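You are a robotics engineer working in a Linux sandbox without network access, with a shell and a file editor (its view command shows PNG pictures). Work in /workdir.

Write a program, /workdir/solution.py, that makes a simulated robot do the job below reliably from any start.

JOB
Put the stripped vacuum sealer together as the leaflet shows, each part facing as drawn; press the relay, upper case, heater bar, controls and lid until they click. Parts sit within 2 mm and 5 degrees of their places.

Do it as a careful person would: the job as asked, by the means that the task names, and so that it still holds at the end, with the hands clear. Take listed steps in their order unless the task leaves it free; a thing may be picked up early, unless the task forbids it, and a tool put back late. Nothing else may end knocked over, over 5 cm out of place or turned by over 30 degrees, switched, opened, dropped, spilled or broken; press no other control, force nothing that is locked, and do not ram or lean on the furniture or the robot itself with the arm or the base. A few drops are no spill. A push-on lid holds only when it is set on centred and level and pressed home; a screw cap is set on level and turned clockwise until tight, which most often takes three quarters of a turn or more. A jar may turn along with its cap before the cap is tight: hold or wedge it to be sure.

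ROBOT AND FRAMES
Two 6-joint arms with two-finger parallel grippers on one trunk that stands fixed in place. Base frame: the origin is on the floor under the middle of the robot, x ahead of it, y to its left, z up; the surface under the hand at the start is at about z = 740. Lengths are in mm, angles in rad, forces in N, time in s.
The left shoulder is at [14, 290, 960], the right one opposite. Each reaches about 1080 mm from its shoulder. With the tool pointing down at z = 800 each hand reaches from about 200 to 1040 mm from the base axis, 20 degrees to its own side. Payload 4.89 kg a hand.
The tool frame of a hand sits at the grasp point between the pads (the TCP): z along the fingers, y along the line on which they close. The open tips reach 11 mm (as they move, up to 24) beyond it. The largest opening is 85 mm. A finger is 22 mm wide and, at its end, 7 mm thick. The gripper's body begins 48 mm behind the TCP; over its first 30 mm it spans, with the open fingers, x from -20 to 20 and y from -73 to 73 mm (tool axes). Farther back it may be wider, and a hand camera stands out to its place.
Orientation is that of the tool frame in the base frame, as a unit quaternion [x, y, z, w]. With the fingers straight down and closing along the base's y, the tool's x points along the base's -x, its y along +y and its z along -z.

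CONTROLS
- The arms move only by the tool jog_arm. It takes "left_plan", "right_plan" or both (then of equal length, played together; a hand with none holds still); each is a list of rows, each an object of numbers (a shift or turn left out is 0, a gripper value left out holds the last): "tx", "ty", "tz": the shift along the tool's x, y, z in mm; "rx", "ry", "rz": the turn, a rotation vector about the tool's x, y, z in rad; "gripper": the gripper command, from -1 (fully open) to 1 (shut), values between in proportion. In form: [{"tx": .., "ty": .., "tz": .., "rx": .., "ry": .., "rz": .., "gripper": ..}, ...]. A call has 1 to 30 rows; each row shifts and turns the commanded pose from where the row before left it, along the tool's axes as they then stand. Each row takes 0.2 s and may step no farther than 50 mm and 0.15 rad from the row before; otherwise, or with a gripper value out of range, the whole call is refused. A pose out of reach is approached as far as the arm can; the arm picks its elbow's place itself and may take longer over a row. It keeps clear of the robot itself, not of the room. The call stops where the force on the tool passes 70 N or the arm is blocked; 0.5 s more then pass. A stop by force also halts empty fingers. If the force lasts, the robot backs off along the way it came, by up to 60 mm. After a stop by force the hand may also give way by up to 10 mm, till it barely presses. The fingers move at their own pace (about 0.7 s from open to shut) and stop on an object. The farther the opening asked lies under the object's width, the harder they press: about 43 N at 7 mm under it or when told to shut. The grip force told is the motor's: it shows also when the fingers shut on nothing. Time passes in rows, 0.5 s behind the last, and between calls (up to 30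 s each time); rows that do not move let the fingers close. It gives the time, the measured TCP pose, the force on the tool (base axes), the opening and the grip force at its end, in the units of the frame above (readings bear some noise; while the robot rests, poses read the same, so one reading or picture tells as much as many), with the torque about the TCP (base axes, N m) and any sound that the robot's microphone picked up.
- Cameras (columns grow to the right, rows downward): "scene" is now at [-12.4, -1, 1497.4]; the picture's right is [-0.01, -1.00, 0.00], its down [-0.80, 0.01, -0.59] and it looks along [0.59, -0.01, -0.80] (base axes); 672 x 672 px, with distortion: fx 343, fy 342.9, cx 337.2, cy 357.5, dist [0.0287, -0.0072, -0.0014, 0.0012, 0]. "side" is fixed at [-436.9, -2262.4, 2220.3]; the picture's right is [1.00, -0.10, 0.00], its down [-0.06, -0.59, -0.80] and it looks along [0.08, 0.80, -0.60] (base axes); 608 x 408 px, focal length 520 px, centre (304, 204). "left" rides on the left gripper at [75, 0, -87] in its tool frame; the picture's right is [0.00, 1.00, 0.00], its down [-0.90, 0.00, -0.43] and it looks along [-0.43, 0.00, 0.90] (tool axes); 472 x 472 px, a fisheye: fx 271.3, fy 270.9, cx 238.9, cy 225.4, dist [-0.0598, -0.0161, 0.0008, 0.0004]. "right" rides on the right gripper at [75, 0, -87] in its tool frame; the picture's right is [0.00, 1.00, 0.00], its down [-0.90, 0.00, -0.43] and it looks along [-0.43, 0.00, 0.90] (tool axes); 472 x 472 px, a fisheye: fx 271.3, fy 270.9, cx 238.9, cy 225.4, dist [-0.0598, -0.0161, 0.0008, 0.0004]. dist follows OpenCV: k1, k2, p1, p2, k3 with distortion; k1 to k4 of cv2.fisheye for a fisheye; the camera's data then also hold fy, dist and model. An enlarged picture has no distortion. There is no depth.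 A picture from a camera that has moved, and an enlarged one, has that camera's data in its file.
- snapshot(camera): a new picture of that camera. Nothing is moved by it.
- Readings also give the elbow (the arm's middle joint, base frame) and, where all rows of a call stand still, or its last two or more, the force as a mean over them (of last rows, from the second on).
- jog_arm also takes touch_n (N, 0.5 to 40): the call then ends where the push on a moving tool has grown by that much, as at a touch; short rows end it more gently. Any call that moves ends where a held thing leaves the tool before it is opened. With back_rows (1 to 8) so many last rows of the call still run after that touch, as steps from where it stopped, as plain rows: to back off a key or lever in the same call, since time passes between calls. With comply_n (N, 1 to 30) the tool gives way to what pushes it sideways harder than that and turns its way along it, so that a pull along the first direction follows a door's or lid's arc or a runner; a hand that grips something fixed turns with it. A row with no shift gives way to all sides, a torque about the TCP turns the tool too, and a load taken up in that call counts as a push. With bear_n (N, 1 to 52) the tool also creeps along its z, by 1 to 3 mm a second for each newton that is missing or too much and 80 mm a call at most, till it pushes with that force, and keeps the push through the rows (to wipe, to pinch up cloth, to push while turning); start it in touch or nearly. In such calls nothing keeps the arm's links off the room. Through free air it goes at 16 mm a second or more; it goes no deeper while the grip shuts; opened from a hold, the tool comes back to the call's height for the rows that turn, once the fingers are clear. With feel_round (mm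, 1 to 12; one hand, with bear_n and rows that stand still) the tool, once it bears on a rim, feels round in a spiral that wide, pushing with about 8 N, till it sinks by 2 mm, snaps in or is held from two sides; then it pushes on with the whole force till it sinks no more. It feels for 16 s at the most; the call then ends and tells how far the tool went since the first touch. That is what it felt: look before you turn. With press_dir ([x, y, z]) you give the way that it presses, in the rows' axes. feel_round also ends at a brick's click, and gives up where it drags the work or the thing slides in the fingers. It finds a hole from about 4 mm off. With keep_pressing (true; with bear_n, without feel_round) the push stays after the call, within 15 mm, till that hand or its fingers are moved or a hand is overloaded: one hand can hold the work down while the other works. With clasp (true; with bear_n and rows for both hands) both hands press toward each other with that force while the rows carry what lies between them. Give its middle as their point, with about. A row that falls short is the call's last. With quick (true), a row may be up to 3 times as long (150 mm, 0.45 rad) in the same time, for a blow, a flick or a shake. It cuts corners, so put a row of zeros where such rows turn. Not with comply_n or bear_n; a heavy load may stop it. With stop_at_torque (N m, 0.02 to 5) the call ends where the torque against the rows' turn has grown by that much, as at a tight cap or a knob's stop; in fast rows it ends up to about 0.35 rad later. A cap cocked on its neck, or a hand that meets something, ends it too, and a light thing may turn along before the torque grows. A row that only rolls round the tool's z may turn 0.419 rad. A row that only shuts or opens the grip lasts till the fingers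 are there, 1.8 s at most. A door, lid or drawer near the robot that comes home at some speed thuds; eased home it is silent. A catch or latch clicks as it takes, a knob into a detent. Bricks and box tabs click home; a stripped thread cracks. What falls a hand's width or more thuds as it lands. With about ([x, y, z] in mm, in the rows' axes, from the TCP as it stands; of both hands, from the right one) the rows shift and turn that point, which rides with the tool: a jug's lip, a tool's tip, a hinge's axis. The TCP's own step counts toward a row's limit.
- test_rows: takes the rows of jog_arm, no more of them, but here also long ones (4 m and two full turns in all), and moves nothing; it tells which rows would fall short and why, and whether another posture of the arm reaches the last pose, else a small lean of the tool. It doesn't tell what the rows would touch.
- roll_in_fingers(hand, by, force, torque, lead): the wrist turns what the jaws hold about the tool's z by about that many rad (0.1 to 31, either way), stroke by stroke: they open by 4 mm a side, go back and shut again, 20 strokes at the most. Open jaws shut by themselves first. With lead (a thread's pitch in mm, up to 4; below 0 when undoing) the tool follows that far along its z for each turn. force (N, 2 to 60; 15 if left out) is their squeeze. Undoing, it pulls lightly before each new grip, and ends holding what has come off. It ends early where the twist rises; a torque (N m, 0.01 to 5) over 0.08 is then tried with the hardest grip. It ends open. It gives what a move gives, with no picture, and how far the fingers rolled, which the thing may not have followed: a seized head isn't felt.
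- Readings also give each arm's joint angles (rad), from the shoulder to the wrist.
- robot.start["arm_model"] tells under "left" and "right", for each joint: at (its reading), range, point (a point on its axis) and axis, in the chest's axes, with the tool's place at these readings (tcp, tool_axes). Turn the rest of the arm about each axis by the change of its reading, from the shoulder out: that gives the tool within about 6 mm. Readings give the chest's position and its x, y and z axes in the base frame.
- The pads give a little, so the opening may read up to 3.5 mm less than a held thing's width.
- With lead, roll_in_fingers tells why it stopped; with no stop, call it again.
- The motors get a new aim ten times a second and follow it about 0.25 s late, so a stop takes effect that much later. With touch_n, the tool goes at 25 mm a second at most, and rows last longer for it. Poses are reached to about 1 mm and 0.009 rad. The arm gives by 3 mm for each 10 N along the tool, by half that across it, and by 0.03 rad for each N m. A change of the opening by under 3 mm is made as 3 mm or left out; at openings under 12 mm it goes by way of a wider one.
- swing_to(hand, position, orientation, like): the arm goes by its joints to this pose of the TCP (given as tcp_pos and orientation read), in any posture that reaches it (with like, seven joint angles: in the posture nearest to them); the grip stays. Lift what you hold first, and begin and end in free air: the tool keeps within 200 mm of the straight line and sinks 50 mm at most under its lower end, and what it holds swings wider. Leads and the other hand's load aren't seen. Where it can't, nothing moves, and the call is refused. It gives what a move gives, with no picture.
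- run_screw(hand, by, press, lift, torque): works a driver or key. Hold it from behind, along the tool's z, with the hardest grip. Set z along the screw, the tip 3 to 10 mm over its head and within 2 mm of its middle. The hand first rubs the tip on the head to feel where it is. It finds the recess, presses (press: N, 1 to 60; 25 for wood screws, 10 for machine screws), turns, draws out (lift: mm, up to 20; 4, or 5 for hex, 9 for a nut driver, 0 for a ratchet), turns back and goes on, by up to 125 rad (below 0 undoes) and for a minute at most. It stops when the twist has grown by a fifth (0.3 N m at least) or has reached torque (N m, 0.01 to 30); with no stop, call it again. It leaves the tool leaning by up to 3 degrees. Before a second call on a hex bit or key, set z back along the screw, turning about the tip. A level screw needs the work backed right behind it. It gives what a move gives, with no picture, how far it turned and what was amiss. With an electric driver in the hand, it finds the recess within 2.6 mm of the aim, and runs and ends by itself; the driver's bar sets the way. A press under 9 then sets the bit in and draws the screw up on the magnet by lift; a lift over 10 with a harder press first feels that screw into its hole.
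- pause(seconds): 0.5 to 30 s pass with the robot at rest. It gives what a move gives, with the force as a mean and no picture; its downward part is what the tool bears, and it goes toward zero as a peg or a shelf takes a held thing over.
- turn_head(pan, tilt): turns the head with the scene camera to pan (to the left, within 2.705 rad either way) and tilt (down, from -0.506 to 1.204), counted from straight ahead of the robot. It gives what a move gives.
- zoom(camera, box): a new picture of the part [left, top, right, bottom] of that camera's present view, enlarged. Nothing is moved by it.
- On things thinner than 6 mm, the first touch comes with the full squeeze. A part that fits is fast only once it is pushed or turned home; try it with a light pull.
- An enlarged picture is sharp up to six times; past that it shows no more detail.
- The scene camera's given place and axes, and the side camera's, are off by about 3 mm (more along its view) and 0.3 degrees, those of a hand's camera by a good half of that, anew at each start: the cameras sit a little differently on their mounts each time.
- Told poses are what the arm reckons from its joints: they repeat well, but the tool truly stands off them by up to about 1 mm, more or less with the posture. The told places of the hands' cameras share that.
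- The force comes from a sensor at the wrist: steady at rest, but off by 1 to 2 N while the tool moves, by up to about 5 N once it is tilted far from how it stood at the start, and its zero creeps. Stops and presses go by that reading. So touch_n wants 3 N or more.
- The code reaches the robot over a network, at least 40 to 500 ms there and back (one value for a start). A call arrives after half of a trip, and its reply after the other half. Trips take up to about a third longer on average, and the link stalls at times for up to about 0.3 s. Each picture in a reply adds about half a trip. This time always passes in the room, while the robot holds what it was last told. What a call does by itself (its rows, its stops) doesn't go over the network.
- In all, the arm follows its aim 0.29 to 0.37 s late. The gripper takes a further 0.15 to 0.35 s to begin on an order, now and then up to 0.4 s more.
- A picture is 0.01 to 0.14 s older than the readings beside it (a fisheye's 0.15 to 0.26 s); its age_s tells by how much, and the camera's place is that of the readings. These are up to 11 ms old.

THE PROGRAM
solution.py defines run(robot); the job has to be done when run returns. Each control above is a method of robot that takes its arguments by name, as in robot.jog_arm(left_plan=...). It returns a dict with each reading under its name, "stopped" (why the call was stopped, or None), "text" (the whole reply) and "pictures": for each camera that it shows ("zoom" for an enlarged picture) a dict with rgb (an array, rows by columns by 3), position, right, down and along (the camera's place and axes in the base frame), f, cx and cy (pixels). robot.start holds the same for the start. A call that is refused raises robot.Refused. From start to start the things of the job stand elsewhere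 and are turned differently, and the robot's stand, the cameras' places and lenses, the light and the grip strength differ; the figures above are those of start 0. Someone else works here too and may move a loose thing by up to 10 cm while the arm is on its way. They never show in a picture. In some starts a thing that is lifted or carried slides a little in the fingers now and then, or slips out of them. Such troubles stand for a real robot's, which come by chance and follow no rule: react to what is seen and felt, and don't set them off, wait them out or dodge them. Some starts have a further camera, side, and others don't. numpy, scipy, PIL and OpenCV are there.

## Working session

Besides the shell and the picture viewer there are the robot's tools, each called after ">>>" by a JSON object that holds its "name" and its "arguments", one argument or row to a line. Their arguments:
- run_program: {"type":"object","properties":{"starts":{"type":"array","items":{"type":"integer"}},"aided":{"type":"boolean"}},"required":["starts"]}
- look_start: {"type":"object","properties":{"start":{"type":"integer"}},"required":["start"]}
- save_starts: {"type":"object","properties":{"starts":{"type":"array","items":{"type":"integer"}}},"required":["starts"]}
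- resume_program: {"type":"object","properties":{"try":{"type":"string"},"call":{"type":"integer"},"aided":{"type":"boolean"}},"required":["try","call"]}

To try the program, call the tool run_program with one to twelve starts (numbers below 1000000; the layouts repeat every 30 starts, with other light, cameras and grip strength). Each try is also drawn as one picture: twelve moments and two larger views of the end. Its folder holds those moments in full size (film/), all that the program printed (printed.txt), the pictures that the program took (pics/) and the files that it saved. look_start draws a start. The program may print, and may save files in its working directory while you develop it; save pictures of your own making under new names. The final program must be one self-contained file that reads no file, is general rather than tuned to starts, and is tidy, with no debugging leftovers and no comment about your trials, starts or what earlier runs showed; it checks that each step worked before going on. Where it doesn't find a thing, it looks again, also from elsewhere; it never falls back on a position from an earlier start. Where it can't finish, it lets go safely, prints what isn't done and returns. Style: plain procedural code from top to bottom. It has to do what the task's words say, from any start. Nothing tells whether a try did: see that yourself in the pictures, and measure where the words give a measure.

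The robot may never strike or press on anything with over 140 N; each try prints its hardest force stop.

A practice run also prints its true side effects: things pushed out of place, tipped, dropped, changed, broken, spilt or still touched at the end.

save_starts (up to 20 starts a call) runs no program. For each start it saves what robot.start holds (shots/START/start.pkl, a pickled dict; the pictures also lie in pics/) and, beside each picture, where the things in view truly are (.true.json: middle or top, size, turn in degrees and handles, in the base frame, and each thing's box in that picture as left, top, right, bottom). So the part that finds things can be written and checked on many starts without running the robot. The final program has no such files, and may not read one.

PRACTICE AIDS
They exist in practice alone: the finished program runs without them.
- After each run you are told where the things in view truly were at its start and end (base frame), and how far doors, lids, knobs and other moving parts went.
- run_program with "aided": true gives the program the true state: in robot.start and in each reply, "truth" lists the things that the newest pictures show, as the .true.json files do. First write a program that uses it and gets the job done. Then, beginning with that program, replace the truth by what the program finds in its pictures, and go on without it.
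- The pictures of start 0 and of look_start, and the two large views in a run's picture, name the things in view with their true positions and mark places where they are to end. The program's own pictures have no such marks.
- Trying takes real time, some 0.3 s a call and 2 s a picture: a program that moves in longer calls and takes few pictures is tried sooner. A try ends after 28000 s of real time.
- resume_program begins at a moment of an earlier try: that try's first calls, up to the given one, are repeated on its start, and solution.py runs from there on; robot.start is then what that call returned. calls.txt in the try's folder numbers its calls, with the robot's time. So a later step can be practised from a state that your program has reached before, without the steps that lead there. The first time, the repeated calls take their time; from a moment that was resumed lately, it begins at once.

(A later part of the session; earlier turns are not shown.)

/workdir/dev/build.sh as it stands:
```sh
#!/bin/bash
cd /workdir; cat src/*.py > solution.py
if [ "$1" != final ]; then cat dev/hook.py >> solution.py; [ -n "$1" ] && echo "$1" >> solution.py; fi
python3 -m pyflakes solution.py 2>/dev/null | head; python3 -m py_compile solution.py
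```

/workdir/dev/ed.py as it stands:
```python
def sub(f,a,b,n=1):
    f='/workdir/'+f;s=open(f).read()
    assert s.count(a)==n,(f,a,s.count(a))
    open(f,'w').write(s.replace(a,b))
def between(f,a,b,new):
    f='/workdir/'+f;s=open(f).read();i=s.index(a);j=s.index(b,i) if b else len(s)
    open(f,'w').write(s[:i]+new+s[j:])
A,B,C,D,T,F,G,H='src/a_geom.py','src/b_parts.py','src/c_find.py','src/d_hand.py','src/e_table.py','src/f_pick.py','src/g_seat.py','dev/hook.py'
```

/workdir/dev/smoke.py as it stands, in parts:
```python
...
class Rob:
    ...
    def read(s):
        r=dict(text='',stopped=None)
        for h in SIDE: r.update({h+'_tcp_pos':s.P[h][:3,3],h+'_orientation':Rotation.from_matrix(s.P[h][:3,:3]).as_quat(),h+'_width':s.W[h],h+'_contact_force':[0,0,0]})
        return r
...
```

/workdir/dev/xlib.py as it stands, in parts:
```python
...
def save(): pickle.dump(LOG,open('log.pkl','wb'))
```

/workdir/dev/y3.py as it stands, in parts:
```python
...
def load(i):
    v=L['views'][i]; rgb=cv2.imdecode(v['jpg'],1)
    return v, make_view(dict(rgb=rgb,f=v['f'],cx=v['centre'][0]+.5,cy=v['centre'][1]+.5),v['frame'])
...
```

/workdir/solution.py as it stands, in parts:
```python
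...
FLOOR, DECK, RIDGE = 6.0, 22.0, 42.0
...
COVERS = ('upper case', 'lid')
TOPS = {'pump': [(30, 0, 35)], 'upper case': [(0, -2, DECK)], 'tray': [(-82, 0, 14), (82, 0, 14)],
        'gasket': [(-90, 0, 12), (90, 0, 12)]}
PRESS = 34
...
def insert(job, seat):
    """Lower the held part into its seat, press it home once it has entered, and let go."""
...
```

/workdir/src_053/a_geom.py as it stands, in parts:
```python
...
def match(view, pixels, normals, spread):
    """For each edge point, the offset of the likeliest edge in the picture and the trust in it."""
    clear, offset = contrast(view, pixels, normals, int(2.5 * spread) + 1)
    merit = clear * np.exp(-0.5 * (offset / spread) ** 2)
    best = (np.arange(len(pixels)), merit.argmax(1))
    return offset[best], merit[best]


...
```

View /workdir/pics/n.png

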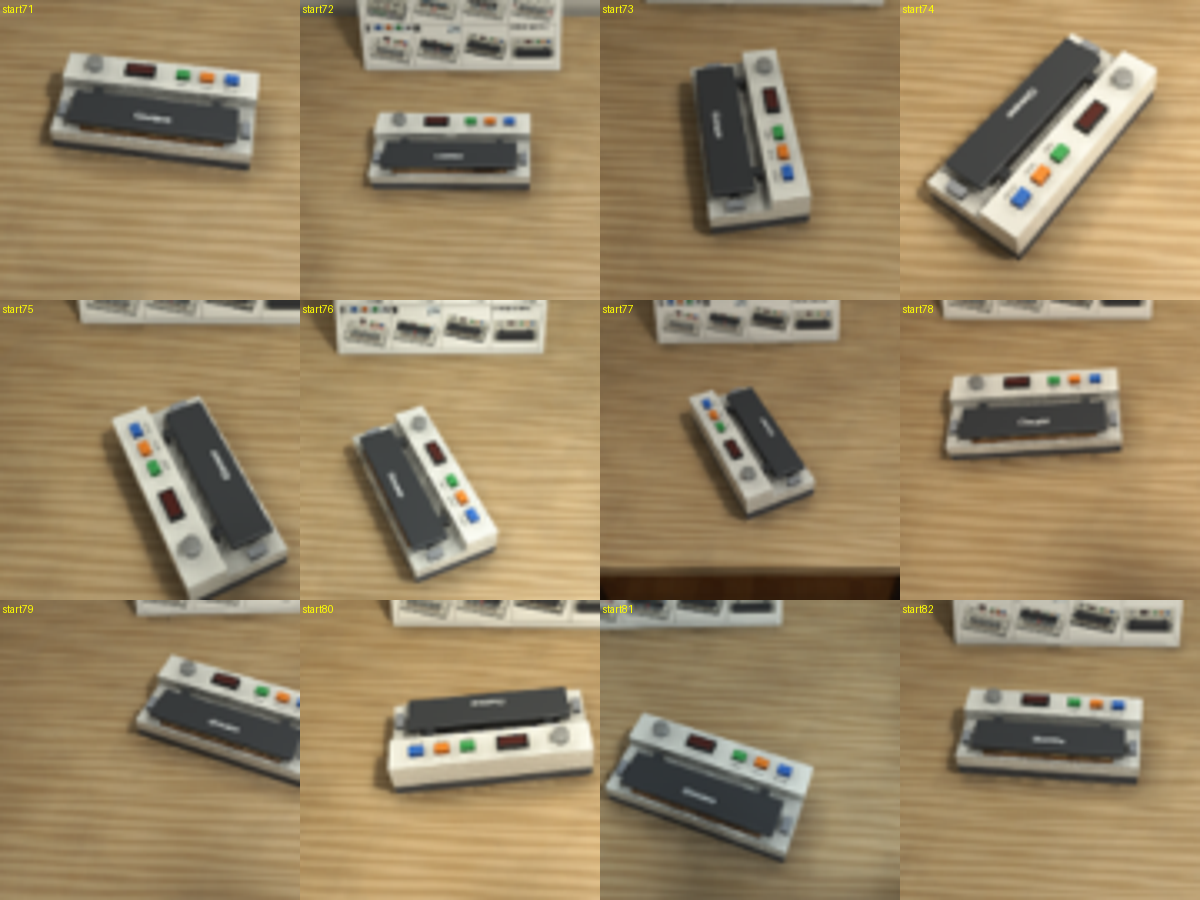

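```bash
cd /workdir; python3 - <<'EOF'
import glob,json
from PIL import Image, ImageDraw
d='runs/054_start82'
z=sorted(glob.glob(d+'/pics/*_zoom.png'),key=lambda f:int(f.split('/')[-1].split('_')[0]))
sel=[]
for f in z:
    j=json.load(open(f[:-4]+'.json')); n=int(f.split('/')[-1].split('_')[0])
    if j['position'][2]<1400: sel.append((n,f))
print([n for n,_ in sel][:70])
sel=sel[20:55]
W=180;M=Image.new('RGB',(7*W,5*W))
for i,(n,f) in enumerate(sel):
    im=Image.open(f).convert('RGB').resize((W,W),Image.LANCZOS); ImageDraw.Draw(im).text((3,3),str(n),fill='yellow'); M.paste(im,(i%7*W,i//7*W))
M.save('pics/m.png')
EOF
```

```text
[6, 7, 11, 12, 29, 30, 31, 39, 40, 47, 59, 60, 66, 70, 72, 73, 88, 89, 95, 98, 101, 118, 119, 124, 128, 130, 146, 147, 153, 156, 158, 178, 192, 193, 199, 210, 215, 216, 221, 232, 233, 239, 242, 244, 263, 277, 278, 283, 294, 301, 302, 307, 319, 320, 325, 328, 330, 335, 353, 354, 359, 362, 364, 377, 378, 383, 393, 394, 399, 402]
```

View /workdir/pics/m.png

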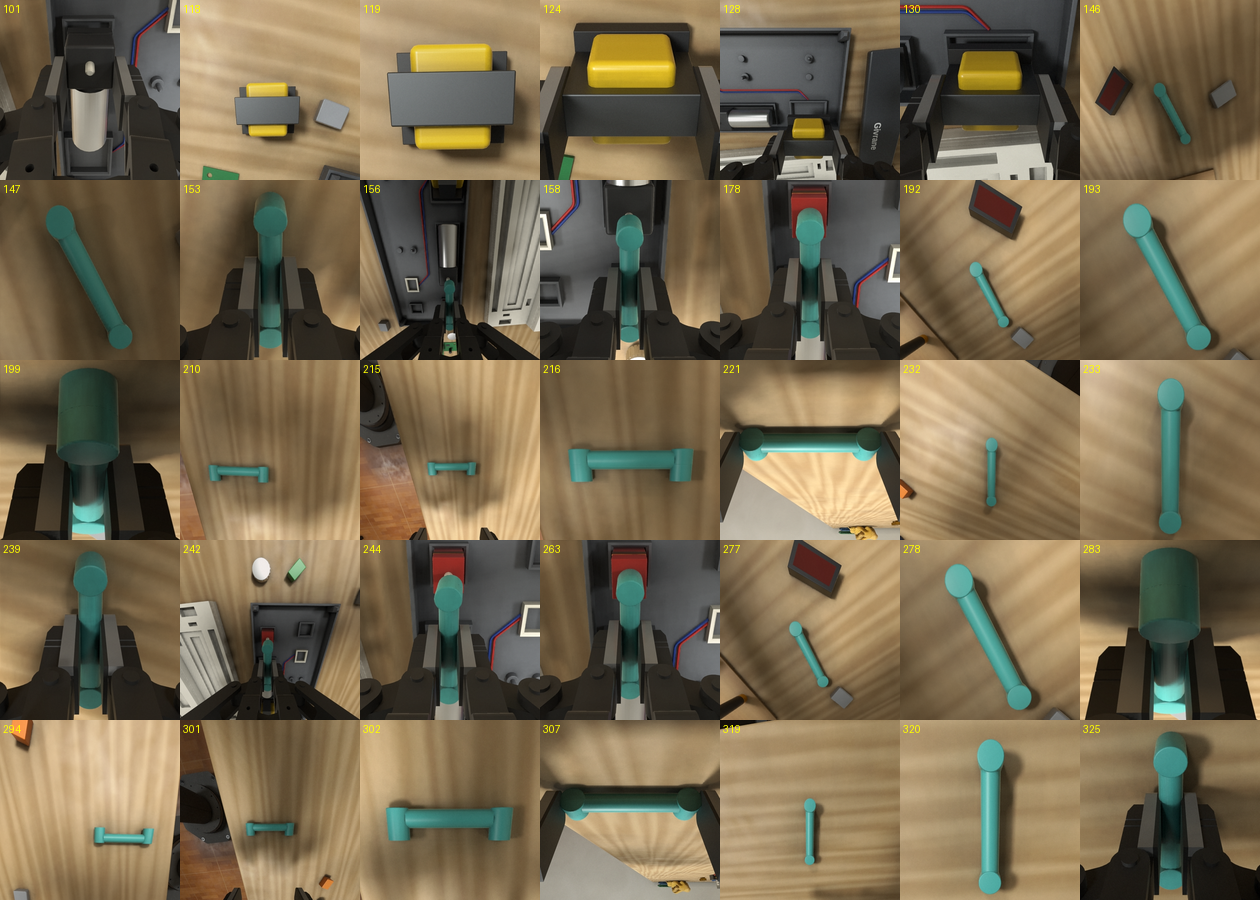

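```bash
cd /workdir; python3 - <<'EOF'
import glob,re,collections
import numpy as np
P=collections.defaultdict(list)
for d in sorted(glob.glob('runs/0[45]*_start*')):
    try: s=open(d+'/log.txt').read()
    except: continue
    kind=None;go=None
    for l in s.split('\n'):
        m=re.match(r'== (.*) \(call',l)
        if m: kind=m[1]
        m=re.match(r' +to go (-?[\d.]+)',l)
        if m: go=float(m[1])
        m=re.match(r' +proud (-?[\d.]+)',l)
        if m: P[kind].append((float(m[1]),go,d[5:]))
for k,v in P.items():
    a=np.array([x[0] for x in v]); print(k,len(a),np.percentile(a,[0,2,10,50,90,98,100]).round(1),[x for x in v if abs(x[0])>1.2][:12])
EOF
awk '/^== pipe/{f=1} /^== filter/{f=0} f' runs/051_start52/log.txt | grep -v "best v" | tail -14 | cut -c1-170; sed -n 140,166p runs/054_start82/calls.txt | tr '\n' ';'
```

```text
valve 59 [-1.2 -0.9 -0.7 -0.4  0.   0.3  0.5] []
pump 60 [-9.1 -1.  -0.7 -0.4  0.2  0.4  0.6] [(-9.1, -0.1, '043_start27')]
transformer 59 [-1.2 -1.  -0.6 -0.3  0.1  0.4  0.7] []
pipe 59 [-1.7 -1.6 -1.4 -1.  -0.7 -0.3 -0.1] [(-1.4, -0.6, '040_start21'), (-1.5, 0.0, '040_start23'), (-1.4, 0.1, '043_start27'), (-1.5, -0.0, '044_start33'), (-1.3, -0.0, '044_start36'), (-1.6, 0.3, '044_start37'), (-1.6, -0.1, '045_start40'), (-1.3, 0.2, '046_start43'), (-1.3, 0.0, '046_start44'), (-1.3, -0.3, '051_start48'), (-1.4, -0.2, '051_start54'), (-1.7, 0.0, '051_start56')]
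filter 59 [-1.1 -0.9 -0.7 -0.4  0.1  0.5  0.6] []
board 59 [-1.1 -1.  -0.7 -0.3  0.1  0.4  0.5] []
tray 130 [-1.1 -0.8 -0.5 -0.1  0.5  3.2  4.5] [(3.6, 2.1, '040_start22'), (4.5, 2.4, '040_start24'), (2.9, -0.8, '052_start63'), (2.8, -0.8, '052_start63'), (3.6, -0.3, '053_start8')]
heater 58 [-0.7 -0.6 -0.4 -0.   0.4  0.6  0.8] []
gasket 120 [-1.7 -1.3 -1.  -0.7 -0.2  0.1  0.6] [(-1.3, -0.4, '044_start34'), (-1.3, -0.1, '044_start37'), (-1.3, 0.0, '052_start64'), (-1.7, 0.0, '052_start64')]
knob 24 [-10.9  -5.8   0.2   0.8   1.3   1.6   1.8] [(1.3, -2.3, '043_start26'), (-10.9, -3.3, '046_start42'), (1.4, -2.0, '051_start52'), (1.3, -2.9, '051_start55'), (1.8, -2.7, '053_start5')]
upper case 2 [-0.3 -0.3 -0.2  0.1  0.4  0.5  0.5] []
      to go 7.3 off [-0.15  0.29]
   #137 t244 r n4  -> [757.6 -24.4 815.1] y-95.9 t-0.1 F[1.0, -0.3, 0.0] w10.0/34 
   #139 t246 r n1  -> [758.9 -24.9 816.1] y-95.9 t0.8 F[0.1, 0.0, 0.4] w10.0/34 
      to go 13.4 off [0.51 0.45]
   #140 t250 r n25 {'touch_n': 10} -> [759.3 -25.  802.8] y-95.8 t1.1 F[0.9, 0.2, 1.6] w10.0/34 TOUCH 20 
      to go 0.1 off [0.4  0.93]
   #141 t252 r n1  -> [759.2 -24.8 802.8] y-95.8 t0.6 F[1.2, 0.4, 0.5] w18.5/0 
   #142 t252 r n1  -> [758.1 -24.6 827.3] y-95.8 t0.6 F[1.0, -0.7, 0.0] w18.5/0 
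   #143 t253 r n1  -> [759.5 -23.8 833.4] y-95.8 t0.1 F[0.8, 0.0, -0.2] w18.5/0 
   #144 t255 r n1  -> [759.4 -23.6 833.5] y-95.8 t0.1 F[0.5, -0.3, 0.0] w0.0/25 
   #145 t256 r n3  -> [758.4 -23.6 825.3] y-95.8 t0.1 F[1.1, -0.2, 0.6] w0.0/25 
   #146 t260 r n20 {'touch_n': 8} -> [758.8 -23.7 813.3] y-95.8 t0.1 F[0.5, 0.0, 1.6] w0.0/25 TOUCH 19 
   #147 t261 r n1  -> [758.7 -24.1 833.7] y-95.8 t0.1 F[1.0, -0.6, 0.2] w0.0/25 
  proud -0.7
140 279.4 s jog_arm;141 280.5 s jog_arm;142 281.8 s jog_arm;143 282.3 s test_rows;144 289.4 s jog_arm;145 292.9 s jog_arm;146 295.1 s pause;147 297.7 s jog_arm;148 299.2 s jog_arm;149 299.4 s zoom;150 301.7 s jog_arm;151 303.9 s pause;152 305.9 s jog_arm;153 306.8 s test_rows;154 311.1 s jog_arm;155 313.4 s jog_arm;156 320.3 s jog_arm;157 322.0 s jog_arm;158 323.7 s jog_arm;159 325.0 s jog_arm;160 325.5 s test_rows;161 328.8 s jog_arm;162 329.0 s zoom;163 330.6 s zoom;164 331.2 s test_rows;165 335.5 s jog_arm;166 339.2 s jog_arm;
```

```bash
cd /workdir; cat > dev/pz.py <<'EOF'
import glob,json,sys
from PIL import Image, ImageDraw
d=glob.glob('/workdir/runs/'+sys.argv[1])[0]
z=sorted(glob.glob(d+'/pics/*_zoom.png'),key=lambda f:int(f.split('/')[-1].split('_')[0]))
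sel=[];heads=[]
for f in z:
    j=json.load(open(f[:-4]+'.json')); n=int(f.split('/')[-1].split('_')[0])
    (sel if j['position'][2]<1400 else heads).append((n,f))
print('head views at',[n for n,_ in heads][::8])
if len(sys.argv)>2:
    a,b=int(sys.argv[2]),int(sys.argv[3]); sel=[s for s in sel if a<=s[0]<=b][:30]
    W=200;M=Image.new('RGB',(6*W,W*((len(sel)+5)//6)))
    for i,(n,f) in enumerate(sel):
        im=Image.open(f).convert('RGB').resize((W,W),Image.LANCZOS); ImageDraw.Draw(im).text((3,3),str(n),fill='yellow'); M.paste(im,(i%6*W,i//6*W))
    M.save('/workdir/pics/m.png')
EOF
for s in 73 76 77 78 81; do python3 dev/pz.py 054_start$s; done; python3 dev/pz.py 054_start74 600 800
```

```text
head views at [14, 85, 395]
head views at [15, 292]
head views at [14, 479]
head views at [15, 155]
head views at [14, 195]
head views at [15, 609, 644]
```

View /workdir/pics/m.png

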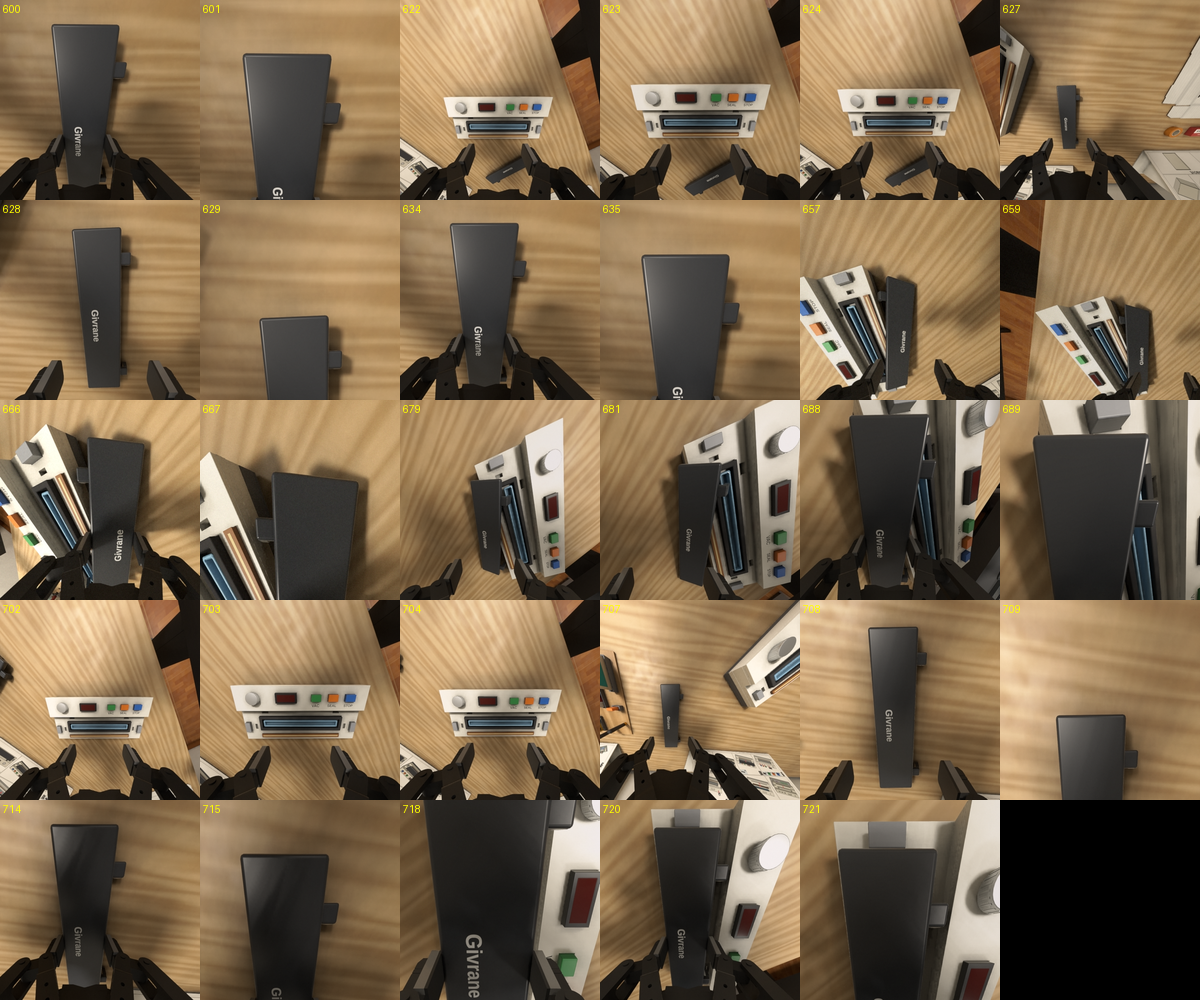

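```bash
cd /workdir/dev; cat > /tmp/e1.py <<'EOF'
from ed import *
sub(G,"""TOPS = {'pump': [(30, 0, 35)], 'upper case': [(0, -2, DECK)], 'tray': [(-82, 0, 14), (82, 0, 14)],
        'gasket': [(-90, 0, 12), (90, 0, 12)]}""","""TOPS = {'pump': [(30, 0, 35)], 'pipe': [(0, 0, 16.2)], 'upper case': [(0, -2, DECK)],
        'tray': [(-82, 0, 14), (82, 0, 14)], 'gasket': [(-90, 0, 12), (90, 0, 12)]}""")
EOF
python3 -c "import sys;sys.path.insert(0,'.');exec(open('/tmp/e1.py').read())"; cd ..; bash dev/build.sh final; diff solution.py runs/054_start71/solution.py; md5sum solution.py; python3 - <<'EOF'
import ast,builtins,collections
src=open('/workdir/solution.py').read(); t=ast.parse(src)
top={n.name for n in t.body if isinstance(n,(ast.FunctionDef,ast.ClassDef))}
for n in t.body:
    if isinstance(n,ast.Assign): top|={x.id for g in n.targets for x in ast.walk(g) if isinstance(x,ast.Name)}
    if isinstance(n,(ast.Import,ast.ImportFrom)): top|={a.asname or a.name for a in n.names}
used=collections.Counter(x.id for x in ast.walk(t) if isinstance(x,ast.Name) and isinstance(x.ctx,ast.Load))
print('unused',[n for n in top if not used[n]])
for f in t.body:
    if isinstance(f,ast.FunctionDef):
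        loc={x.id for x in ast.walk(f) if isinstance(x,ast.Name) and isinstance(x.ctx,ast.Store)}|{x.arg for x in ast.walk(f) if isinstance(x,ast.arg)}|{x.name for x in ast.walk(f) if isinstance(x,ast.ExceptHandler)}
        ld={x.id for x in ast.walk(f) if isinstance(x,ast.Name) and isinstance(x.ctx,ast.Load)}
        if ld-loc-top-set(dir(builtins)): print('undefined',f.name,ld-loc-top-set(dir(builtins)))
        if loc-ld-{'_',None}: print('unused local',f.name,loc-ld-{'_',None})
EOF
```

```text
1697,1698c1697,1698
< TOPS = {'pump': [(30, 0, 35)], 'pipe': [(0, 0, 16.2)], 'upper case': [(0, -2, DECK)],
<         'tray': [(-82, 0, 14), (82, 0, 14)], 'gasket': [(-90, 0, 12), (90, 0, 12)]}
---
> TOPS = {'pump': [(30, 0, 35)], 'upper case': [(0, -2, DECK)], 'tray': [(-82, 0, 14), (82, 0, 14)],
>         'gasket': [(-90, 0, 12), (90, 0, 12)]}
69dd008d25a97985c4f13227429d4a66  solution.py
unused ['run']
```

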